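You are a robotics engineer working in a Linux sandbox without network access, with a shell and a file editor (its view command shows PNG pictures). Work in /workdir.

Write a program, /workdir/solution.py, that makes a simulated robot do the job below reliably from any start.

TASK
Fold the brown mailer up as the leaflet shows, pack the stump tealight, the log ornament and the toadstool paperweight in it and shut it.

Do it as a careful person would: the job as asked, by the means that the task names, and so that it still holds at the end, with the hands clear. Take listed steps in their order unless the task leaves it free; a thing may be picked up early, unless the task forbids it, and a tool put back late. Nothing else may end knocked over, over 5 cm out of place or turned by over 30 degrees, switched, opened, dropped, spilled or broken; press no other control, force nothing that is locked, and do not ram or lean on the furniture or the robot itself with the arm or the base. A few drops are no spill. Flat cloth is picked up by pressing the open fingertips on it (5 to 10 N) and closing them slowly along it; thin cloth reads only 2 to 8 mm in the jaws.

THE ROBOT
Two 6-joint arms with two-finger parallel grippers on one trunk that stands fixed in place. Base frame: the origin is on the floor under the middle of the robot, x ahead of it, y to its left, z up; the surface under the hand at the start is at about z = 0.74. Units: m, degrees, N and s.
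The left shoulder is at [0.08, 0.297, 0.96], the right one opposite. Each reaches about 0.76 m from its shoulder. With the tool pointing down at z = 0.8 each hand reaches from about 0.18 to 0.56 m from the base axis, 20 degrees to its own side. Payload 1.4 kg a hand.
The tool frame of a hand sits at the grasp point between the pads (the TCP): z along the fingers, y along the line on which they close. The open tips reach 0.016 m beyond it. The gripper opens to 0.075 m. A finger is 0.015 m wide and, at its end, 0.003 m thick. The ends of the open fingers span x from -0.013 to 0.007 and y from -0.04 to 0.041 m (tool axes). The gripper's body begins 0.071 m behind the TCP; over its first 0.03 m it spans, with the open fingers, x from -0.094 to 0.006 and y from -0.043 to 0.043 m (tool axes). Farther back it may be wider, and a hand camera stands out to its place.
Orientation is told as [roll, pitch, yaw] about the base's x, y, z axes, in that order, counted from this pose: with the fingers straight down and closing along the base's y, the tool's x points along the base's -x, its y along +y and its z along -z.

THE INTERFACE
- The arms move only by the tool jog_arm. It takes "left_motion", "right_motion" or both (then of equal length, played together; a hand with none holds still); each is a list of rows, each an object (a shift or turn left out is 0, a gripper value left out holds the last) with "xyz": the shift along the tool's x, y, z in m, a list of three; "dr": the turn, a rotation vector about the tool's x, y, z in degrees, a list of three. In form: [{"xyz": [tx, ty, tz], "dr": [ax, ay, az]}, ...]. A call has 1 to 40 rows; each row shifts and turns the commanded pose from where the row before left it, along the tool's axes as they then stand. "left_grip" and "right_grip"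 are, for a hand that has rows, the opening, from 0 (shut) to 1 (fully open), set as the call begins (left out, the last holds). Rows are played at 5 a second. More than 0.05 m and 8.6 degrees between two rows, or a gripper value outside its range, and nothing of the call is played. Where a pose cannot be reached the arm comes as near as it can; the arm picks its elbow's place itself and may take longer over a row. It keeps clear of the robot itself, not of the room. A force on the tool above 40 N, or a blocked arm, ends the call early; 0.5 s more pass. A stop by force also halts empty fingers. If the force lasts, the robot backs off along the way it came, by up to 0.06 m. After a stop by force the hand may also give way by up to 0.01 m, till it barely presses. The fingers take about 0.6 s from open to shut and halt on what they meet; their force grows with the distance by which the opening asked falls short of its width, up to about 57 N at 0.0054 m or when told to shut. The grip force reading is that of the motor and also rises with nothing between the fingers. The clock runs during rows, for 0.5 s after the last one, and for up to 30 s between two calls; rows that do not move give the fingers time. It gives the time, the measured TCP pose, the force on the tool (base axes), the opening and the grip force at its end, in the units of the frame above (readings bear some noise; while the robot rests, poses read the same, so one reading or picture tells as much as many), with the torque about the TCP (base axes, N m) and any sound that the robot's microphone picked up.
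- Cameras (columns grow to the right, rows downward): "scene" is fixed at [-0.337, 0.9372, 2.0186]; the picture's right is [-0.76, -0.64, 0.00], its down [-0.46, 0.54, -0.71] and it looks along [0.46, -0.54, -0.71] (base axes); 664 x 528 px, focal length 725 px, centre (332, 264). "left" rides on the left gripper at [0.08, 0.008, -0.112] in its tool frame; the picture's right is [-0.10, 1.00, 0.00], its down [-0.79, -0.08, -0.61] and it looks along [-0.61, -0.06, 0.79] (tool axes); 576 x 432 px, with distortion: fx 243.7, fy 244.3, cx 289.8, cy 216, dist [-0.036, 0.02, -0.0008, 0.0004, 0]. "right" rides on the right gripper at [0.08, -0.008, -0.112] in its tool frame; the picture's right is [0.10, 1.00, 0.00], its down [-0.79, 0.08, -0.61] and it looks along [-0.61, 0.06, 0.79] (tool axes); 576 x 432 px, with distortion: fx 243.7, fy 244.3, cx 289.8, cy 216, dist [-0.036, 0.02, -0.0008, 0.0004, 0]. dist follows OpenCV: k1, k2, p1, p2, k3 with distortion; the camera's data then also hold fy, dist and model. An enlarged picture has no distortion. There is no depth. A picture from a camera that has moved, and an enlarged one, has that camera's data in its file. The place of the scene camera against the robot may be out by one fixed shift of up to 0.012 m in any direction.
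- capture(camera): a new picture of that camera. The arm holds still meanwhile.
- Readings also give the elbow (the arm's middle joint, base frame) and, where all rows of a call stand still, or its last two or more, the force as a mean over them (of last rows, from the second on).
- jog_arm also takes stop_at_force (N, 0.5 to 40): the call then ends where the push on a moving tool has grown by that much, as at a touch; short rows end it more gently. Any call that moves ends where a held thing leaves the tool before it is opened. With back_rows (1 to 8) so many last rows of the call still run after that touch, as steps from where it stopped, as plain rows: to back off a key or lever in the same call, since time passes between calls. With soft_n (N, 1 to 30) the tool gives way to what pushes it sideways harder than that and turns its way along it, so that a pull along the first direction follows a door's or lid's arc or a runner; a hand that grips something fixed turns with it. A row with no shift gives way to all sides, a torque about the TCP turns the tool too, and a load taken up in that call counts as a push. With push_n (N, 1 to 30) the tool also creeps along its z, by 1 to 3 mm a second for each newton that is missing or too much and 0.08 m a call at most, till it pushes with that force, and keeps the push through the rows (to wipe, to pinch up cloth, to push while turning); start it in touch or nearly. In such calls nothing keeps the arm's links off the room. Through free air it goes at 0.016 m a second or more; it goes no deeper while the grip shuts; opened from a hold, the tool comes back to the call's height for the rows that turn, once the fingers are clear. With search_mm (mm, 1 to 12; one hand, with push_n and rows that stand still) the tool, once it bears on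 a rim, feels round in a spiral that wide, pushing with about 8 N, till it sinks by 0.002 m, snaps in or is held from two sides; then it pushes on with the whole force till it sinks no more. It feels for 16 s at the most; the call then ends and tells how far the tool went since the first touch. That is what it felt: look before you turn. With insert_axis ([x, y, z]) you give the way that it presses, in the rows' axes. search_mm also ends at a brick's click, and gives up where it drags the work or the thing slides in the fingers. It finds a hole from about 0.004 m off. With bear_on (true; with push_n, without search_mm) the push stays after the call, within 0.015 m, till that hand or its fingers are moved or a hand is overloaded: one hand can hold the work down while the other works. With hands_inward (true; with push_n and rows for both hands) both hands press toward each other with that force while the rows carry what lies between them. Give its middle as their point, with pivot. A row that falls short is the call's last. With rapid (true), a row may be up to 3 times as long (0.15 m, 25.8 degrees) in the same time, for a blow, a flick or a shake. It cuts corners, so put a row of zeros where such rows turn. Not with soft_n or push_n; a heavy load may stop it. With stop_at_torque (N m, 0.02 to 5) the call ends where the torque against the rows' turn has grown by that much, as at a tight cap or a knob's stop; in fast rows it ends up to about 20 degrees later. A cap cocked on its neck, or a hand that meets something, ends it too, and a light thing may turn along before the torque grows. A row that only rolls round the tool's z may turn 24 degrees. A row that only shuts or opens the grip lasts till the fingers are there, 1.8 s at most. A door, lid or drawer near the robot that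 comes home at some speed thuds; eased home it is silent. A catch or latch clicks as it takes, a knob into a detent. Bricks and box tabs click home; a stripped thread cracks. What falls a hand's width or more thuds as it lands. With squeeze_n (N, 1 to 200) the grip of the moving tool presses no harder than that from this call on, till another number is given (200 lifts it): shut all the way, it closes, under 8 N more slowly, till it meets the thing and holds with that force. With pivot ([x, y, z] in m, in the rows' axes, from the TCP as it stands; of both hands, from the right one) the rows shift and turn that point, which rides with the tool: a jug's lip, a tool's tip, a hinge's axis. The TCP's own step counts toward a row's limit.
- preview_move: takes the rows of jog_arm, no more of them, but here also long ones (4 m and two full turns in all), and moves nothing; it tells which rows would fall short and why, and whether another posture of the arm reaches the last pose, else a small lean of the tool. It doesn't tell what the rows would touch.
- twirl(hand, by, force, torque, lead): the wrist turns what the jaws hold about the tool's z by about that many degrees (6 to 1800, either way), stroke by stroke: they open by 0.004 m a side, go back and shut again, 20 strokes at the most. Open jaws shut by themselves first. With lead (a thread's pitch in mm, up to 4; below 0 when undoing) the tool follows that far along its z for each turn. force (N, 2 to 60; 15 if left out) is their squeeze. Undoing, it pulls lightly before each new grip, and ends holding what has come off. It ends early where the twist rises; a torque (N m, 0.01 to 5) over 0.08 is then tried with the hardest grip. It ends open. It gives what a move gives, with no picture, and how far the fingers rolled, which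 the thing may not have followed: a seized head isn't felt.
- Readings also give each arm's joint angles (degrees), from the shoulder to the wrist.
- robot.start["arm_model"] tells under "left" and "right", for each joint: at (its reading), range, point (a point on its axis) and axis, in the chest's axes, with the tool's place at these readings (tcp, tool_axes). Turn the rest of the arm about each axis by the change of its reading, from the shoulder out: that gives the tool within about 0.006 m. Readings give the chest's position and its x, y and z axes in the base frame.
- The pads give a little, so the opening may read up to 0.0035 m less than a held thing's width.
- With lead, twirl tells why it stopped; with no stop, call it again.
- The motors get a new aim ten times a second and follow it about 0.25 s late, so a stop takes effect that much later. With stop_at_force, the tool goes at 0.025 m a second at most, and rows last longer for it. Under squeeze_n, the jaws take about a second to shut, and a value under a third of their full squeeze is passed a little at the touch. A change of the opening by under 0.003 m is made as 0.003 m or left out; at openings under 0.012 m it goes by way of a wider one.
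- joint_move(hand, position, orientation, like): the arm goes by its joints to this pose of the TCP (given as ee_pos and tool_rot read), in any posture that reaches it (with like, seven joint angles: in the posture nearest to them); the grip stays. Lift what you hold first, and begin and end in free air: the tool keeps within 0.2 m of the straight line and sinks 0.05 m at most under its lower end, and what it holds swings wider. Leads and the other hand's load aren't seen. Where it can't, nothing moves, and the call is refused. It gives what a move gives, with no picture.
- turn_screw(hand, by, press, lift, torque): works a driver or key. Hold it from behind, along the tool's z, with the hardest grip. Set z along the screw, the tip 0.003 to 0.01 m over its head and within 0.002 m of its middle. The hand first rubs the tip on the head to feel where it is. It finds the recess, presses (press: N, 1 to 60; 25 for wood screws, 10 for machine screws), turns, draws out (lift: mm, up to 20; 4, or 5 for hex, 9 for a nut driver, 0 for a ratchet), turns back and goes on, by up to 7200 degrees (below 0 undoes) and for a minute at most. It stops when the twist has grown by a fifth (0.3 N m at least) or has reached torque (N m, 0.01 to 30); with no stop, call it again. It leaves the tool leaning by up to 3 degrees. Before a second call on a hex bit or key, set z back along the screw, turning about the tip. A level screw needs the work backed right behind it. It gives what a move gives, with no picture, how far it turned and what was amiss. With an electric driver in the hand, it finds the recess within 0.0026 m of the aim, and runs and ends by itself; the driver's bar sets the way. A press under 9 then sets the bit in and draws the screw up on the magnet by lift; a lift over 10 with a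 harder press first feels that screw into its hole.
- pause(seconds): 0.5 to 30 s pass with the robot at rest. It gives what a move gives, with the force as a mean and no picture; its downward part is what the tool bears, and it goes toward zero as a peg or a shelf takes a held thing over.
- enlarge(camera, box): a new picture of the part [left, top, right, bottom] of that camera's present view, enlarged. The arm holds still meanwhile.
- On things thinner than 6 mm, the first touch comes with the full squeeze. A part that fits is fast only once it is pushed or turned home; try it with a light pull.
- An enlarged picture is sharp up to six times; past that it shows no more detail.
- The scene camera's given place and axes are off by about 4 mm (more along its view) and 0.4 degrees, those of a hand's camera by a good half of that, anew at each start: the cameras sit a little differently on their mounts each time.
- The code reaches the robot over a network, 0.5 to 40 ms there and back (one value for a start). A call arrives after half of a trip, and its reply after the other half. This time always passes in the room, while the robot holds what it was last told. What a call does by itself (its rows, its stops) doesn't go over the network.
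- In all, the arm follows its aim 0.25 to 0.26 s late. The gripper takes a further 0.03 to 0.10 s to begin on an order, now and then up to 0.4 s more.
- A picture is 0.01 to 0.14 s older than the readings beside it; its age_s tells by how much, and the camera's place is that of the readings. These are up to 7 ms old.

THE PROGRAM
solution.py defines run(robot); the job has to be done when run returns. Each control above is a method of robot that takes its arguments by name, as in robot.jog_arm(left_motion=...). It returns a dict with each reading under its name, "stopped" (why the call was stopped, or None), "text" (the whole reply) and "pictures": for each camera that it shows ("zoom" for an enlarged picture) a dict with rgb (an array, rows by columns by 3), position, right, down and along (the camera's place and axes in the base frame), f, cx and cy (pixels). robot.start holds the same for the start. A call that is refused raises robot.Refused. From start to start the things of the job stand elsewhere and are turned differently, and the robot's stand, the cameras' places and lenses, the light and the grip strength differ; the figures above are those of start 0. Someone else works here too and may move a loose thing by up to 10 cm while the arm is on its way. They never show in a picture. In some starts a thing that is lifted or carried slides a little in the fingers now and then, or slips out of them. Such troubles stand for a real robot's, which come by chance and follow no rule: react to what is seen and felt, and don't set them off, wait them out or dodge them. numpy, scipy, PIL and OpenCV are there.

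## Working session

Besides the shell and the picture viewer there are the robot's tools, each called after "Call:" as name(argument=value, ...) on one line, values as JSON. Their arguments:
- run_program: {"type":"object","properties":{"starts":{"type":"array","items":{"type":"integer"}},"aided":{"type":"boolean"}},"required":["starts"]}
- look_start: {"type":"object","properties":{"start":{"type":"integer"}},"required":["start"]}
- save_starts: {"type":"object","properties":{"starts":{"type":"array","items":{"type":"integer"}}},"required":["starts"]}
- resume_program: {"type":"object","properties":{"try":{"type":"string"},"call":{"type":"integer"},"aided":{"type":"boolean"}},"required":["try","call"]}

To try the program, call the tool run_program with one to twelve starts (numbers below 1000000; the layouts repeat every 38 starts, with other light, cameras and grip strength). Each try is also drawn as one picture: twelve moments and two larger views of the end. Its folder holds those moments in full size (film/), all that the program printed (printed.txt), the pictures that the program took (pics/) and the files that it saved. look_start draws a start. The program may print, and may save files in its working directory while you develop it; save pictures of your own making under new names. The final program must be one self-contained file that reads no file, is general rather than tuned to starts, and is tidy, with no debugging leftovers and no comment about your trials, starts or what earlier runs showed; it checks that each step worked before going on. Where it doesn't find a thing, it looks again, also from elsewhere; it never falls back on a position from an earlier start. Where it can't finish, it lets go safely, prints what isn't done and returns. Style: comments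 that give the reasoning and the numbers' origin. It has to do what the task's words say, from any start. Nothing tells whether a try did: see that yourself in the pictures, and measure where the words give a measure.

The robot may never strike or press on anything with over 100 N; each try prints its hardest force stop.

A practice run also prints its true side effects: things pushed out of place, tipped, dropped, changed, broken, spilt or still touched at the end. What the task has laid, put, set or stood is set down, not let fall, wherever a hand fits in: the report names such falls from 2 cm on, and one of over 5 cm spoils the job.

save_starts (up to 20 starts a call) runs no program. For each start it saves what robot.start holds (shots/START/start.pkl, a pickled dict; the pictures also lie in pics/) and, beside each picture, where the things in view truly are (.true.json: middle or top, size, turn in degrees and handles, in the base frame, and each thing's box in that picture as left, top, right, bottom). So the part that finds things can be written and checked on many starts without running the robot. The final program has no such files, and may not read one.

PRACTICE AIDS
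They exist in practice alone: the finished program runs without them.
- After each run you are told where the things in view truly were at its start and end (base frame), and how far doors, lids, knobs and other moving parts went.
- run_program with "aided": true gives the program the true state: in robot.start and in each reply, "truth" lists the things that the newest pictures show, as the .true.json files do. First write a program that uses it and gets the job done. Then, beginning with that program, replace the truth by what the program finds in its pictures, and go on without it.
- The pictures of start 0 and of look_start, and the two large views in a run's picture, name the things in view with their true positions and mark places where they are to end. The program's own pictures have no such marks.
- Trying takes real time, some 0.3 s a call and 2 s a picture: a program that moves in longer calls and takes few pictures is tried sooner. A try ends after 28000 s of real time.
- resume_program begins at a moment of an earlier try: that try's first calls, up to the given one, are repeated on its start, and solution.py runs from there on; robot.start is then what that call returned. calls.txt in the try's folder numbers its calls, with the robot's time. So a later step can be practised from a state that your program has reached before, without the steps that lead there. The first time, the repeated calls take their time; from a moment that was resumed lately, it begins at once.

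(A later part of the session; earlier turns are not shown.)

```bash
cd /workdir; ls; wc -l src/*; cat build.sh; cat ed.py
```

```text
G
L
LL
LS
S
__pycache__
build.sh
col.py
dev
dry.py
ed.py
final_062.py
final_068.py
fit0.py
fit1.py
fit2.py
fit3.py
fits.pkl
geo.py
model.py
mont.py
pics
rect.py
resume.sh
rp.py
runs
sheet.py
shots
solution.py
src
src_053
src_056
src_057
src_058
src_059
src_060
src_061
src_062
src_068
start0
t1.py
t10.py
t11.py
t12.py
t13.py
t14.py
t15.py
t16.py
t17.py
t18.py
t19.py
t2.py
t20.py
t21.py
t22.py
t23.py
t24.py
t25.py
t26.py
t27.py
t3.py
t4.py
t5.py
t6.py
t7.py
t8.py
t9.py
t_find.py
t_probe.py
t_stiff.py
t_table.py
t_things.py
v
vm.py
vw.py
   255 src/a_geom.py
   119 src/b_belief.py
   395 src/c_vision.py
   199 src/d_motion.py
   160 src/e_watch.py
   220 src/f_porter.py
   569 src/g_fold.py
   191 src/h_job.py
  2108 total
#!/bin/bash
# usage: build.sh devfile...   (no argument: the final program)
cd /workdir; cat src/*.py > solution.py; if [ $# -gt 0 ]; then cat dev/x0.py >> solution.py; for f in "$@"; do cat dev/$f.py >> solution.py; done; fi; python3 -m py_compile solution.py
def sub(f,a,b):
    s=open('src/'+f).read(); assert s.count(a)==1,(f,a,s.count(a)); open('src/'+f,'w').write(s.replace(a,b))
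def between(f,a,b,new):
    s=open('src/'+f).read(); i=s.index(a); j=s.index(b,i) if b else len(s); open('src/'+f,'w').write(s[:i]+new+s[j:])
```

```bash
cd /workdir; cat src/h_job.py
```

```text
# --------------------------------------------------------------------- the job

EAR_IN = 65


class Job(Folder):
    """The steps in the leaflet's order, each checked in pictures and tried again if need be."""

    def survey(self, *doubtful):
        """Look the mailer and the things over; again from closer by if the mailer is not where it was."""
        for _ in range(3):
            with suppress(Missed):
                self.stand_by()
            before = self.mailer
            views, share = self.measure(*doubtful)
            if share > .85 and np.linalg.norm(self.mailer[:2] - before[:2]) < 30:
                self.note_things(views)
                return
        raise Failed('make out how the mailer lies')

    def achieve(self, what, action, done, doubtful=(), station=None, tries=4):
        for attempt in range(tries):
            if station is not None:
                self.bring(station)
            try:
                action(attempt)
            except Missed:
                self.withdraw()
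            self.survey(*doubtful)
            if done():
                return
        raise Failed(what)

    def plan_stations(self):
        """Where the mailer is worked on. The arms bend a crease well only if it runs ahead between
        them, so the lid first lies to the side that is nearer, and then away from the robot."""
        self.lid_hand = 'left' if self.mailer[2] > -90 else 'right'
        self.front_hand, side = OTHER[self.lid_hand], SIDE[self.lid_hand]
        edge = min(x for x in range(100, 600, 5) if self.inside_table((x, 0)) > 0)
        foot = self.rear_at(np.arange(-100, 101, 5)).min()
        # A side flap reaches 220 mm from the middle, and the base 93 mm.
        self.first = np.array([max(min(390, foot - 235), edge + 95, 350), -35 * side, 90 * side - 90.])
        self.second = np.array([max(420, edge + 85), 0, -90.])

    def zone(self, station):
        """Points of the table that the card and the low hands will still pass over."""
        places = list(self.route(station))
        lanes = [(self.second, y) for y in range(-270, 271, 30)]
        if station is self.first:
            places += list(np.linspace(self.first, self.second, 12))
            lanes += [(self.first, y * SIDE[self.lid_hand]) for y in range(-240, 331, 30)]
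        angles = {} if station is self.first else self.belief.angles()
        card = np.concatenate([card_points(place, angles)[::3] for place in places])
        hands = [place[:2] + (x, y) for place, y in lanes for x in (-45, 0, 45)]
        return cKDTree(np.r_[card[card[:, 2] < TABLE + 30, :2], hands])

    def handle(self, name, action):
        """Do something with a thing. If that goes wrong, get clear and look for it again. One that has
        slipped out over the box and is nowhere on the table lies in the box."""
        try:
            action()
        except Missed:
            over_box = self.taken is not None and (abs(self.spot(self.hand_for[name])[:2]) < (65, 110)).all()
            with suppress(Missed):
                self.put_back(name)
            self.withdraw()
            if name not in self.packed and not self.search(name):
                if not over_box or self.angle('outer+') < 80:
                    raise Failed('find the ' + name)
                self.note_packed(name)

    def clear_way(self, station):
        zone = self.zone(station)
        for _ in range(10):
            gaps = {name: zone.query(place[:2])[0] for name, place in self.things.items()}
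            in_way = [name for name in gaps if gaps[name] < 50]
            if not in_way:
                return
            name = max(in_way, key=lambda name: abs(self.things[name][1]))
            self.handle(name, lambda: self.park(name, zone))
            self.survey()
        raise Failed('clear the table for the folding')

    def bring(self, station, closeness=1.):
        """Have the mailer at its station, with the things out of the way. The slack is what the joints'
        ranges allow; it widens with each try, since a poor place is still better than giving up."""
        slack, reserve = np.array((35, 35, 10) if station is self.first else (18, 28, 5.5)), 0
        for attempt in range(9):
            self.clear_way(station)
            if (abs(self.mailer - station) < slack * (closeness + attempt / 6)).all():
                return
            try:
                if self.angle('back') < 30:
                    self.slide_blank(station, reserve)
                elif self.angle('front') > 55 and self.angle('lid') < 15:
                    self.shift_box(station)
                else:
                    return
            except Missed:
                self.withdraw()
                reserve = min(reserve + 3, 9)
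            self.survey()
        raise Failed('move the mailer to where both arms reach it')

    def put_in(self, name):
        for _ in range(6):
            self.bring(self.second)
            if self.packing(name, self.things[name], self.obstacles(name))[0] < 0:
                self.handle(name, lambda: self.park(name, self.zone(self.second)))
            else:
                self.handle(name, lambda: self.pack(name))
            self.survey()
            if name in self.packed:
                return
        raise Failed('pack the ' + name)

    def set_up(self):
        self.settle(*HANDS)
        self.calibrate()
        self.explore()
        self.share_out()
        self.plan_stations()
        self.survey()
        self.bring(self.first, .4)

    def walls(self):
        angle = self.angle
        self.achieve('start the front and back walls', self.start_walls, lambda: angle('front') > 12 and angle('back') > 6,
                     (('base', 'back'), 'base', 'front'), self.first)
        # The back wall has to stand within 7 degrees of upright, or its ears jam under the side walls' tops. That
        # takes a bend to 153 degrees. The finger feels this only roughly, but it leaves the ears 21 degrees back.
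        ears = 'back ear+', 'back ear-'
        for far_enough in (158, 162, 168):
            self.achieve('fold the back wall up', partial(self.back_wall, far_enough), lambda: angle('back') > 65, ('back', *ears), self.first)
            if np.mean([angle(ear) for ear in ears]) < -21:
                break
        self.achieve('fold the front wall up', self.front_wall, lambda: angle('front') > 65, ('front', 'front ear+', 'front ear-'))
        self.bring(self.second, .7)

    def all_ears(self):
        for hand in HANDS:
            ears = 'back ear' + END[hand], 'front ear' + END[hand]
            self.achieve('fold the ears in', partial(self.ears, hand), lambda: min(map(self.angle, ears)) > EAR_IN,
                         (*ears, 'front', 'back'), self.second)

    def outer_walls(self):
        for hand in HANDS:
            side = 'outer' + END[hand], 'inner' + END[hand]
            self.achieve('fold the outer walls up', partial(self.raise_side, hand), lambda: self.angle(side[0]) > 22, side, self.second, 6)

    def inner_walls(self):
        for hand in HANDS[::-1]:
            outer, clicks = 'outer' + END[hand], self.clicks

            def locked():
                return self.clicks > clicks
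            self.achieve('roll the inner walls down', partial(self.lock_side, hand, locked),
                         lambda: hand in self.seated and self.angle(outer) > 80, (outer,), self.second, 6)

    def contents(self):
        for name in ROW:
            self.put_in(name)

    def wings(self):
        for hand in HANDS[::-1]:
            wing = 'wing' + END[hand]
            self.achieve('fold the wings in', partial(self.wing, hand), lambda: self.angle(wing) > 78, (wing,), self.second)

    def lid(self):
        # The shut lid lies inside the box's outline, so pictures tell only that it has not sprung up
        # again. The fingers tell that it went home, just under the walls' 62 mm.
        self.achieve('shut the lid', self.shut, lambda: self.lid_height < 64 and self.angle('lid') > 74, ('lid', 'tuck'), self.second)

    STEPS = {'set_up': 'finding and placing the mailer', 'walls': 'the front and back walls', 'all_ears': 'the ears',
             'outer_walls': 'the outer walls', 'inner_walls': 'the inner walls', 'contents': 'the packing',
             'wings': "the lid's wings", 'lid': 'shutting the lid'}


def run(robot):
    job, left = Job(robot), dict(Job.STEPS)
    try:
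        for step in Job.STEPS:
            getattr(job, step)()
            del left[step]
        print('Done: the mailer is folded, packed and shut.')
    except (Failed, Missed, robot.Refused) as failure:
        job.withdraw()
        print(f'Could not {failure}.' if isinstance(failure, Failed) else 'A move was stopped or refused.')
        print('Not done:', ', '.join(left.values()))
```

```bash
cd /workdir; cat src/f_porter.py
```

```text
# ------------------------------------------------------------- carrying things

OTHER = {'left': 'right', 'right': 'left'}
GRIP = np.array([-3., 0., 10.])         # the middle of the pads' ends, in the tool frame
WIDTH = {LOG: 21, STUMP: 47, TOADSTOOL: 45}
OPENING = {LOG: 45, STUMP: 75, TOADSTOOL: 72}


def low_pose(spot, R, opening):
    """The hand round a thing at spot (x, y), its lowest corner on the table."""
    drop = -((block(-7, 5, -opening / 2, opening / 2, TIP[2], TIP[2]) - GRIP) @ R[2]).min()
    return np.r_[spot[:2], TABLE + drop] - R @ GRIP, R


def carrying(foot, spot, R, height=0):
    """The hand's pose at which the foot of a held thing, given in the tool frame, is this high over spot."""
    return spot + height * UP - R @ foot, R


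# The things lie in a row along the box, the log across it in the middle. These are their places toward
# the stump's end; they leave 6 mm between the things and 13 mm to the wings.
ROW = {STUMP: 42, LOG: -2, TOADSTOOL: -43}
PACKING_LEAN = 32                       # keeps the fingers' fins and the wrist off the standing lid


class Porter(Watcher):

    def __init__(self, robot):
        super().__init__(robot)
        self.hand_for = {}
        self.taken = None

    def share_out(self):
        """Each thing goes to the hand on its side."""
        self.hand_for = {name: 'left' if place[1] > 0 else 'right' for name, place in self.things.items()}

    def inside_table(self, spot):
        return cv2.pointPolygonTest(self.table[:, :2].astype(np.float32), (float(spot[0]), float(spot[1])), True)

    def rear_at(self, y):
        return np.interp(y, GRID[0, :, 1], self.rear)

    def obstacles(self, handled):
        """Points on all that a hand must keep off: standing card, the other things, the leaflet, which
        leans back by over 30 degrees, and whatever stands beside the table."""
        card = card_points(self.mailer, self.belief.angles())
        heights = range(0, 270, 20)
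        foot = np.c_[self.rear, GRID[0, :, 1], np.full(len(self.rear), TABLE)][::3]
        sides = self.table[abs(self.table[:, 1]) > 480]
        return cKDTree(np.concatenate(
            [card[card[:, 2] > TABLE + 10]] + [laid(SHAPES[name], place) for name, place in self.things.items() if name != handled]
            + [foot + (.55 * z, 0, z) for z in heights] + [sides + z * UP for z in heights[3:9]]))

    @staticmethod
    def room(hand, poses, points, obstacles=None):
        """The least of what these poses leave to the joints' limits, the chest, the table and the obstacles,
        less a reserve of 5 degrees, 30 mm, 8 mm and 10 mm, and 10 at the most."""
        least, behind_tips = 10, points[points[:, 2] < -40]
        for p, R in poses:
            least = min(least, joint_margin(hand, p, R) - 5, off_chest(points @ R.T + p) - 30,
                        (behind_tips @ R[2]).min() + p[2] - TABLE - 8)
            if obstacles is not None and least > -5:
                # The fifth joint's motor, 31 mm in radius, stands out by 100 mm along its axis.
                motor = p + R @ WRIST + np.outer((50, 100), joints(hand, p, R)[2][4])
                least = min(least, obstacles.query(points @ R.T + p, distance_upper_bound=20)[0].min() - 10,
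                            obstacles.query(motor)[0].min() - 41)
        return least

    def packing(self, name, place, obstacles=None):
        """The best grip from which the thing at place can go to its slot as it is held: (room, tool axes)."""
        hand, points, options = self.hand_for[name], hand_points(OPENING[name]), []
        for way in (place[2], place[2] + 180) if name == LOG else range(0, 360, 15):
            pose = low_pose(place, attitude(way, PACKING_LEAN), OPENING[name])
            room = self.room(hand, (pose, lifted(pose, 70)), points, obstacles)
            options.append((room - abs(wrap(way)) / 60, room, pose[1]))
        return max(options, key=lambda option: option[0])[1:]

    def parking(self, name, zone):
        """A grip and the nearest spot outside the zone from where the thing can be packed: (tool axes, spot, turn)."""
        hand, place, opening = self.hand_for[name], self.things[name], OPENING[name]
        points, obstacles, grips = hand_points(opening), self.obstacles(name), []
        for way in (place[2], place[2] + 180) if name == LOG else range(0, 360, 20):
            for lean in (15, 0, 30, -15, 45, -30):
                for roll in (0, -8, 8, -16, 16, -24, 24) if name == LOG else (0,):
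                    pose = low_pose(place, attitude(way, lean, roll), opening)
                    room = self.room(hand, (pose, lifted(pose, 70)), points, obstacles)
                    grips.append((room - abs(lean - 15) / 12 - abs(roll) / 3 - abs(wrap(way)) / 90, room, pose))
        grips.sort(key=lambda grip: -grip[0])
        spots = np.array([(x, y * SIDE[hand]) for x in range(280, 560, 20) for y in range(180, 500, 20)], float)
        others = np.array([other[:2] for key, other in self.things.items() if key != name])
        spots = spots[(zone.query(spots)[0] > 68) & (cKDTree(others).query(spots)[0] > 95)]
        spots = [spot for spot in spots if self.inside_table(spot) > 50 and spot[0] < self.rear_at(spot[1]) - 60]
        # Near is good, and so is the middle of the arm's reach.
        spots.sort(key=lambda spot: np.linalg.norm(spot - place[:2]) + np.linalg.norm(spot - (400, 330 * SIDE[hand])))
        for spot in spots:
            for spin in (0, 30, -30, 60, -60, 90, -90):
                if self.packing(name, np.r_[spot, place[2] + spin])[0] < 8:
                    continue
                for _, room, pose in grips[:10]:
                    end = low_pose(spot, rz(spin) @ pose[1], opening)
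                    way = lifted(blend(pose, end, .5), 30), end, lifted(end, 70)
                    if room > -5 and self.room(hand, way, points, obstacles) > 0:
                        return pose[1], spot, spin
        raise Failed('find room for the ' + name)

    def travel(self, hand, pose, **options):
        """Through free air to a pose over the table, turning the way that the wrist allows."""
        start = lifted(self.goal[hand], max(0, TABLE + 110 - self.goal[hand][0][2]))
        end = lifted(pose, max(0, TABLE + 110 - pose[0][2]))
        middle = blend(start, end, .5)
        if np.linalg.norm(pose[0][:2] - self.goal[OTHER[hand]][0][:2]) < 250:
            self.go_to([OTHER[hand]], *LOOKOUTS[0])
        if joint_margin(hand, *middle) < 5:
            middle = (middle[0] + (380, 300 * SIDE[hand], TABLE + 130)) / 2, attitude(0, 15)
        self.move({hand: [start, middle, end, pose]}, **options)

    def take(self, name, choose_grip):
        """Grip a thing with the tool axes that choose_grip gives for its latest place. It may have been
        moved, so the hand keeps looking on its way down. Returns the thing's foot in the tool frame."""
        hand, opening = self.hand_for[name], OPENING[name]

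        def over(height):
            place = self.things[name]
            turned = wrap(2 * (place[2] - before[2])) / 2 if name == LOG else 0
            return lifted(low_pose(place, rz(turned) @ R, opening), height)

        def unmoved():
            return np.linalg.norm(self.things[name][:2] - before[:2]) < 20
        for _ in range(6):
            before, R = self.things[name], choose_grip()
            self.travel(hand, over(65), grip={hand: opening})
            if name not in self.note_things([self.look(hand)]):
                raise Missed
            if unmoved():
                self.steer(hand, over(26), GRIP, (0, 0, 0), 2, reach=8, step=20)
                self.note_things([self.look(hand)])
                if name in self.lost:
                    raise Missed
                if unmoved():
                    break
        else:
            raise Missed
        # The toadstool is widest only 6 mm up, so the tips go right down until they rest on the table.
        self.move({hand: [over(16), over(-5)]}, step=4)
        self.pinch(hand, 15, WIDTH[name] - 7, WIDTH[name] + 7, rest=7)
        (p, R), spot = self.pose(hand), np.r_[self.things[name][:2], TABLE]
        foot = R.T @ (spot - low_pose(p + R @ GRIP, R, opening)[0]) * (1, 0, 1)
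        self.taken = foot, spot, R
        return foot

    def still_holding(self, name):
        if abs(self.opening(self.hand_for[name]) - WIDTH[name]) > 7:
            raise Missed

    def set_down(self, name, foot, spot, R, opening):
        """Lower the held thing till its foot is at spot, let go and rise."""
        hand, pose = self.hand_for[name], carrying(foot, spot, R)
        self.steer(hand, lifted(pose, 6), foot, (0, 0, 0), 2, reach=8, step=12)
        self.still_holding(name)
        self.move({hand: [lifted(pose, -1.5)]}, step=4)
        self.move({}, grip={hand: opening}, rest=3)
        self.taken = None
        self.relax(hand)
        self.move({hand: [lifted(pose, 25), lifted(pose, 85)]}, step=25)

    def put_back(self, name):
        """Return a thing that is still in the hand to where it was taken from."""
        taken, self.taken, hand = self.taken, None, self.hand_for[name]
        if taken is not None:
            self.still_holding(name)
            foot, spot, R = taken
            ahead, out, z = self.spot(hand, foot)
            height = max(z, 80 if max(abs(ahead), abs(out)) < 130 else 25)
            self.move({hand: [lifted(self.goal[hand], height - z), carrying(*taken, height)]}, step=25)
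            self.set_down(name, *taken, OPENING[name])

    def park(self, name, zone):
        """Carry a thing out of the zone, just high enough to pass over what is in between."""
        hand, plan = self.hand_for[name], []

        def choose_grip():
            plan[:] = self.parking(name, zone)
            return plan[0]
        foot = self.take(name, choose_grip)
        (_, spot, spin), start = plan, self.things[name]
        others = cKDTree([other[:2] for key, other in self.things.items() if key != name])
        height = 12 if others.query(np.linspace(start[:2], spot, 20))[0].min() > 85 else 30
        end = foot, np.r_[spot, TABLE], rz(spin) @ self.taken[2]
        self.move({hand: [carrying(*self.taken, height)]}, step=12)
        self.move({hand: [carrying(*end, height)]}, step=30)
        self.set_down(name, *end, OPENING[name])
        self.things[name] = np.r_[spot, start[2] + spin]

    def pack(self, name):
        """Carry a thing low to the side wall, then over it and past the wing to its place in the row."""
        hand = self.hand_for[name]
        out = ROW[name] * SIDE[hand] * SIDE[self.hand_for[STUMP]]
        # The fingers widen toward the hand, so near an end wall the hand tilts away from it. The
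        # thing then lands on one edge, with its middle some 4 mm up.
        roll = -out / 4.7
        foot = self.take(name, lambda: self.packing(name, self.things[name], self.obstacles(name))[1])

        def carried(ahead, out, z, roll=0):
            return self.at(hand, ahead, out, z, 0, PACKING_LEAN, roll, foot)
        start, beside = carrying(*self.taken, 32), carried(-12, 180, 32)
        way = [start, blend(start, beside, .5), beside]
        if joint_margin(hand, *way[1]) < 5:
            way[1] = way[1][0], beside[1]
        self.move({hand: way[:1]}, step=15)
        self.relax(hand)
        self.move({hand: way[1:]}, step=30)
        self.still_holding(name)
        self.move({hand: [carried(-12, 165, 78), carried(-6, out, 78)]}, step=25)
        self.steer(hand, carried(1, out, 32, roll), foot, (0, 0, 0), 2, reach=8, step=15)
        p, R = carried(1, out, CARD + WIDTH[name] / 2 * sin(abs(roll)), roll)
        self.set_down(name, foot, p + R @ foot, R, WIDTH[name] + 6)
        self.note_packed(name)
        self.move({hand: [carried(-15, out, 100), carried(-25, 180, 120)]})
```

```bash
cd /workdir; cat src/e_watch.py; cat src/d_motion.py
```

```text
# --------------------------------------------------------------------- looking

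# Hand poses as (x, y to the hand's own side, height, inward yaw, lean, inward roll).
# Round the blank, in attitudes like those of the work, to measure the arms' errors:
CALIBRATION = ((-40, 160, 130, 45, 0, 0), (30, 160, 70, 95, 0, -20), (-20, 140, 60, 80, 25, 15),
               (-50, 140, 70, 30, 25, -25), (-40, 90, 70, -15, 10, 25), (10, 130, 60, 5, -5, -5))
# High over the table's sides. Between them, these show the hands' cameras all that the arms can reach;
# the scene camera alone would not do, as the arms may hide a corner from it in every pose.
LOOKOUTS = ((300, 400, 210, 20, 0, 0), (380, 340, 210, -70, 0, 0), (380, 340, 240, -25, 20, 0),
            (380, 400, 240, 0, 10, 0), (420, 270, 240, 25, 35, 0), (330, 290, 230, 70, 10, 0))


class Watcher(Rig):
    """The robot with what it has seen of the table, the mailer and the three things."""

    def __init__(self, robot):
        super().__init__(robot)
        self.hues, self.things = {}, {}
        self.lost, self.packed = set(SHAPES), set()
        self.table = self.rear = None

    @property
    def mailer(self):
        return self.belief.x[self.belief.at['mailer']].copy()

    def angle(self, crease):
        return self.belief.x[self.belief.index(crease)]

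    def expect(self, angles, spread=6):
        """Tell the belief how a move should have left these creases."""
        for crease, angle in angles.items():
            self.belief.reset(self.belief.index(crease), angle, spread)

    def go_to(self, hands, x, y, z, yaw, lean, roll, origin=(0, 0)):
        """To a place to look from or to wait at; as near as the arms get will do."""
        with suppress(Missed):
            self.move({hand: [(np.r_[origin, TABLE] + (x, y * SIDE[hand], z), attitude(-yaw * SIDE[hand], lean, -roll * SIDE[hand]))]
                       for hand in hands}, grip={hand: 0 for hand in hands})

    def sight(self, view):
        return Sight(self.belief, view, self.hues[view.name], self.table)

    def blank_places(self):
        """Places where the flat blank seems to lie. The arms hide other parts of it from the scene camera
        at each lookout, so those pictures are pooled; if that fails, the hands' cameras look."""
        scenes = []
        for lookout in LOOKOUTS:
            self.go_to(HANDS, *lookout)
            scenes.append(self.look('scene'))
            share, place = find_blank(self.belief, scenes)
            if share > .4 or lookout is LOOKOUTS[-1]:
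                yield place
        for lookout in LOOKOUTS:
            self.go_to(HANDS, *lookout)
            yield max(find_blank(self.belief, [self.look(hand)]) for hand in HANDS)[1]

    def calibrate(self):
        """Find the blank and measure the arms' errors on it."""
        for x, y, yaw in self.blank_places():
            belief = self.belief
            belief.reset(belief.at['mailer'], (x, y, wrap(yaw + 90) - 90), [12, 12, 2])
            self.observe(self.look('scene'))
            close = self.look('scene', self.scene_box(self.place((0, 70, 0)), 230))
            self.observe(close)
            hues = {'scene': [card_hue(belief, close)], 'left': [], 'right': []}
            origin = self.place((0, 50, 0))[:2].clip((390, -40), (420, 50))
            for pose in CALIBRATION:
                self.go_to(HANDS, *pose, origin)
                for hand in HANDS:
                    view = self.look(hand)
                    if self.observe(view) >= .45:
                        hues[hand].append(card_hue(belief, view))
            if all(len(hues[hand]) >= 4 for hand in HANDS):
                self.hues = {camera: np.median(values) for camera, values in hues.items()}
                return
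            self.belief = Belief()
        raise Failed('find the flat mailer')

    def explore(self):
        """Map the table and find the three things."""
        views = []
        for lookout in LOOKOUTS[::-1]:
            self.go_to(HANDS, *lookout)
            views += [self.look(camera) for camera in ('scene', *HANDS)]
        self.table, self.rear = map_table([self.sight(view) for view in views], self.mailer)
        self.note_things(views)
        for name in SHAPES:
            if name not in self.things and not self.search(name):
                raise Failed('find the ' + name)

    def note_things(self, views):
        """Take each thing's place from the view that shows it best. A scrap of card may look like one,
        so a new place counts only once the old one was seen empty. Returns the names of those seen."""
        sights = [self.sight(view) for view in views]
        for name, place in self.things.items():
            core = laid((SHAPES[name] + 10 * UP) / 2, place)
            if min(sight.samples(core).mean() for sight in sights) < -.7:
                self.lost.add(name)
        outlines, best = card_outlines(self.mailer, self.belief.angles()), {}
        for sight in sights:
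            for name, (quality, place) in find_things(sight, outlines).items():
                if name not in self.packed and quality > best.get(name, (0,))[0]:
                    if name in self.lost or np.linalg.norm(place[:2] - self.things[name][:2]) < 25:
                        best[name] = quality, place
        self.things.update({name: place for name, (_, place) in best.items()})
        self.lost -= set(best)
        return list(best)

    def note_packed(self, name):
        del self.things[name]
        self.packed.add(name)

    def search(self, name):
        """Look for a thing all over the table. False if it is nowhere."""
        for lookout in LOOKOUTS:
            self.go_to(HANDS, *lookout)
            if name in self.note_things([self.look(camera) for camera in ('scene', *HANDS)]):
                return True
        return False

    def measure(self, *doubtful, hands=HANDS):
        """Update the mailer's place and creases from the scene camera and these hands' cameras. The
        doubtful creases may stand anyhow; those in a tuple have turned alike. Returns the views and
        the share of the mailer, as it is now believed to be, where they show card."""
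        belief = self.belief
        views = [self.look('scene', self.scene_box(self.place((0, 40, 40)), 260))] + [self.look(hand) for hand in hands]
        sights = [self.sight(view) for view in views]
        areas = [sight.scale(self.place((0, 0, 0))) ** 2 for sight in sights]
        terms, where = np.eye(len(belief.x)), belief.at['mailer']
        slides = terms[where] * [[1], [1], [.5]]
        groups = [[belief.index(crease) for crease in np.atleast_1d(group)] for group in doubtful]

        def cover(x):       # in mm2, less a toll on each crease that stands otherwise than expected
            outlines = card_outlines(x[where], belief.angles(x))
            toll = np.minimum(20 * abs(x - belief.x)[belief.at['creases']], 500).sum()
            return sum(sight.cover(outlines) * area for sight, area in zip(sights, areas)) - toll

        def fit(place):
            x = belief.x.copy()
            x[where] = place
            x = climb(cover, x, slides)
            for group in groups:
                least = -36 if 'ear' in CREASES[group[0] - belief.at['creases'].start] else 0
                x = max([x] + [np.where(terms[group].any(0), angle, x) for angle in range(least, 109, 9)], key=cover)
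            return climb(cover, x, np.r_[slides, [terms[group].sum(0) for group in groups] or slides[:0]])

        x = fit(self.mailer)
        if on_card(sights, card_points(x[where], belief.angles(x))) < .93:
            x = max([x] + [fit(place) for place in likely_places(sights, self.mailer, belief.angles())], key=cover)
        belief.reset(where, x[where], [4, 4, 1.5])
        for crease, angle in belief.angles().items():
            if abs(angle) > 3:          # a crease that was bent has some 20 degrees of play
                belief.loosen(belief.index(crease), 1.5)
        for group in groups:
            belief.reset(group, x[group], 6)
        for view in views:
            self.observe(view, need=.3)
        return views, on_card(sights, card_points(self.mailer, belief.angles()))


# ---------------------------------------------------------------------- motion

class Failed(Exception):
    """A step that could not be done."""


class Missed(Exception):
    """An attempt that went wrong on the way: a move was stopped, or the fingers are empty."""


# Degrees by which each joint gives way to 1 N m, servo and structure together.
GIVE = np.array([.7, .75, .7, 4.3, 4.5, 5.5])
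# Points of the hand in the tool frame. The tips touch a surface about 2 mm before their nominal 16.
TIP = np.array([0., 0., 18.])


def lifted(pose, height):
    return pose[0] + height * UP, pose[1]


def pressing(hand, pose, point, force):
    """The command under which the soft arm stands at pose while this point of the tool exerts force."""
    p, R = pose
    solution = joints(hand, p, R)
    if solution is None:
        return pose
    contact = p + R @ point
    for give, pivot, axis in list(zip(GIVE, *solution[1:]))[::-1]:
        Q = turn(axis * give * (axis @ cross(contact - pivot, force)) / 1000)
        p, R = pivot + Q @ (p - pivot), Q @ R
    return p, R


class Rig:
    """The robot, commanded in true poses."""

    def __init__(self, robot):
        self.robot, self.reply = robot, robot.start
        self.belief = Belief()
        self.scene0 = robot.start['pictures']['scene']
        self.rng = np.random.default_rng(0)
        self.command = {hand: tool_reading(self.reply, hand) for hand in HANDS}    # the robot keeps this between calls
        self.goal = {hand: self.pose(hand) for hand in HANDS}
        self.trim = {hand: np.zeros(3) for hand in HANDS}
        self.clicks, self.last_moved = 0, HANDS

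    def pose(self, hand):
        return self.belief.true_pose(hand, *tool_reading(self.reply, hand))

    def force(self, hand):
        return np.array(self.reply.get(hand + '_mean force', self.reply[hand + '_contact_force']))

    def opening(self, hand):
        return self.reply[hand + '_width'] * 1000

    def move(self, paths, step=40, swing=8, grip=None, rest=0, **options):
        """Take the hands through their lists of poses, in step with each other. step and swing are the
        mm and degrees of a row, which lasts 0.2 s; grip gives openings in mm."""
        grip = grip or {}
        hands = self.last_moved = [hand for hand in HANDS if hand in paths or hand in grip]
        if grip:
            options.setdefault('squeeze_n', 200)        # lifts the limit of an earlier call
        dense = {hand: [self.goal[hand]] for hand in hands}
        for k in range(max([len(path) for path in paths.values()], default=0)):
            legs = {hand: (dense[hand][-1], paths[hand][k] if k < len(paths.get(hand, ())) else dense[hand][-1])
                    for hand in hands}
            count = max(max(np.linalg.norm(b[0] - a[0]) / step, np.linalg.norm(turn_vector(a[1].T @ b[1])) / swing)
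                        for a, b in legs.values())
            count = max(1, int(np.ceil(count - .01)))
            for hand, (a, b) in legs.items():
                dense[hand] += [blend(a, b, (i + 1) / count) for i in range(count)]
        rows = {}
        for hand in hands:
            rows[hand] = self.rows(hand, dense[hand], hand in paths) + [{'xyz': [0, 0, 0]}] * rest
            rows[hand] = rows[hand] or [{'xyz': [0, 0, 0]}]
        for first in range(0, len(rows[hands[0]]), 40):
            call = {hand + '_motion': rows[hand][first:first + 40] for hand in hands}
            call.update({hand + '_grip': width / 75 for hand, width in grip.items()})
            self.reply = self.robot.jog_arm(**call, **options)
            self.clicks += self.reply['text'].partition('heard:')[2].count('click')
            if self.reply['stopped'] or 'out of reach' in self.reply['text']:
                self.settle(*hands)
                raise Missed

    def rows(self, hand, poses, moving):
        """Rows through the poses after the first. What the belief has changed since the last call,
        and with it the reading that belongs to the first pose, is spread over them."""
        if not moving:
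            return [{'xyz': [0, 0, 0]}] * (len(poses) - 1)
        readings = [self.belief.read_pose(hand, p + self.trim[hand], R) for p, R in poses]
        p, R = self.command[hand]
        shift, twist = p - readings[0][0], turn_vector(R @ readings[0][1].T)
        rows = []
        for k, (q, Q) in enumerate(readings[1:], 1):
            left = max(0, 1 - k / min(len(poses) - 1, 6))
            q, Q = q + left * shift, turn(left * twist) @ Q
            move, spin = R.T @ (q - p), turn_vector(R.T @ Q)
            # A row may not exceed 50 mm or 8.6 degrees; what is cut off goes into the next.
            move, spin = move * min(1, 49 / (np.linalg.norm(move) + 1e-9)), spin * min(1, 8.55 / (np.linalg.norm(spin) + 1e-9))
            rows.append({'xyz': (move / 1000).tolist(), 'dr': spin.tolist()})
            p, R = p + R @ move, R @ turn(spin)
        self.command[hand], self.goal[hand] = (p, R), poses[-1]
        return rows

    def settle(self, *hands):
        """Command the hands to where they stand. That takes their loads off, and after a stop it is
        the only way to know the commanded poses again, from which all rows count."""
        for hand in hands:
            self.command[hand], self.goal[hand] = tool_reading(self.reply, hand), self.pose(hand)
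            self.relax(hand)
            with suppress(self.robot.Refused):
                self.reply = self.robot.joint_move(hand=hand, position=list(self.reply[hand + '_ee_pos']),
                                                   orientation=list(self.reply[hand + '_tool_rot']))

    def steer(self, hand, pose, tip, force, tolerance=3., reach=30., tries=2, others=None, **options):
        """Bring a point of the tool to its place in pose while it exerts about this force. Friction in
        the joints and the creases leaves it up to 25 mm behind; it then aims that much farther, up to
        reach. Returns by how much it still misses."""
        (W, _), mirror = self.bench(), np.array([1, SIDE[hand], 1])
        tip, command = mirror * tip, pressing(hand, pose, mirror * tip, W @ (mirror * force))
        paths = {hand: [command], **(others or {})}
        for attempt in range(tries + 1):
            self.move(paths, **options)
            p, R = self.pose(hand)
            miss = pose[0] + pose[1] @ tip - p - R @ tip
            if np.linalg.norm(miss) < tolerance or attempt == tries:
                return np.linalg.norm(miss)
            self.trim[hand] = (self.trim[hand] + miss).clip(-reach, reach)
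            paths, options = {hand: [command]}, {}

    def pinch(self, hand, squeeze, least, most, rest=5):
        """Shut the fingers and make sure, by their opening in mm, that they hold what they should."""
        self.move({}, grip={hand: 0}, rest=rest, squeeze_n=squeeze)
        if not least < self.opening(hand) < most:
            raise Missed

    def relax(self, *hands):
        """Drop what steer has added, over the first rows of the next move."""
        for hand in hands:
            self.trim[hand] = np.zeros(3)

    def look(self, camera, box=None):
        if box is None:
            picture = self.robot.capture(camera=camera)['pictures'][camera]
        else:
            picture = self.robot.enlarge(camera=camera, box=box)['pictures']['zoom']
        return View(camera, picture, self.reply)

    def scene_box(self, centre, radius):
        """The part of the scene picture that holds a ball around centre."""
        view = View('scene', self.scene0, self.reply)
        c, R, _ = self.belief.camera(view, self.belief.x)
        local = (centre - c) @ R
        half = np.minimum(view.focal[0] * radius / local[2] * np.array([view.width / view.height, 1]), view.centre)
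        middle = np.clip(view.pixels(local), half, 2 * view.centre - half)
        return [int(k) for k in (*(middle - half), *(middle + half))]

    def observe(self, view, jitter=1., need=.45):
        """Update the belief from a view, if that bears out enough of the outline. Returns that share."""
        belief = self.belief
        belief.reset(belief.at['jitter'], 0, jitter * np.array([.3, .3, .3, .07, .07, .07]) * (.2 if view.name == 'scene' else 1))
        x = lock_on(belief, view, belief.x.copy(), self.rng)
        fit = fit_outline(belief, view, x, (10, 7, 5, 4, 3, 3))
        if fit is None:
            return 0
        x, P, support = fit
        share = np.mean(support > .2)
        if share >= need:
            belief.x, belief.P = x, P
        return share

    def place(self, point, R=None):
        """A point, or a pose, of the mailer's frame in the base frame."""
        M, origin = self.belief.frame()
        point = M @ np.asarray(point, float) + origin
        return point if R is None else (point, M @ R)

    def bench(self):
        """The mailer's frame, turned by quarters to lie nearest to the base frame."""
        M, origin = self.belief.frame()
        return M @ rz(-90 * round(self.belief.x[self.belief.at['mailer']][2] / 90)), origin

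    def at(self, hand, ahead, out, z, yaw=0, lean=0, roll=0, tip=TIP, force=None):
        """A pose at the mailer, told alike for both hands: ahead is away from the robot and out toward
        the hand's own side. yaw turns the fins inward, roll swings the tips inward. tip is the point of
        the tool that goes to the place, its y outward; force (ahead, out, up) is what it exerts there."""
        W, origin = self.bench()
        mirror = np.array([1, SIDE[hand], 1])
        R = W @ attitude(-SIDE[hand] * yaw, lean, -SIDE[hand] * roll)
        pose = origin + W @ (mirror * (ahead, out, z)) - R @ (mirror * tip), R
        return pose if force is None else pressing(hand, pose, mirror * tip, W @ (mirror * force))

    def spot(self, hand, tip=TIP):
        """Where a point of the tool is, as (ahead, out, z)."""
        (W, origin), (p, R) = self.bench(), self.pose(hand)
        mirror = np.array([1, SIDE[hand], 1])
        return mirror * (W.T @ (p + R @ (mirror * tip) - origin))
```

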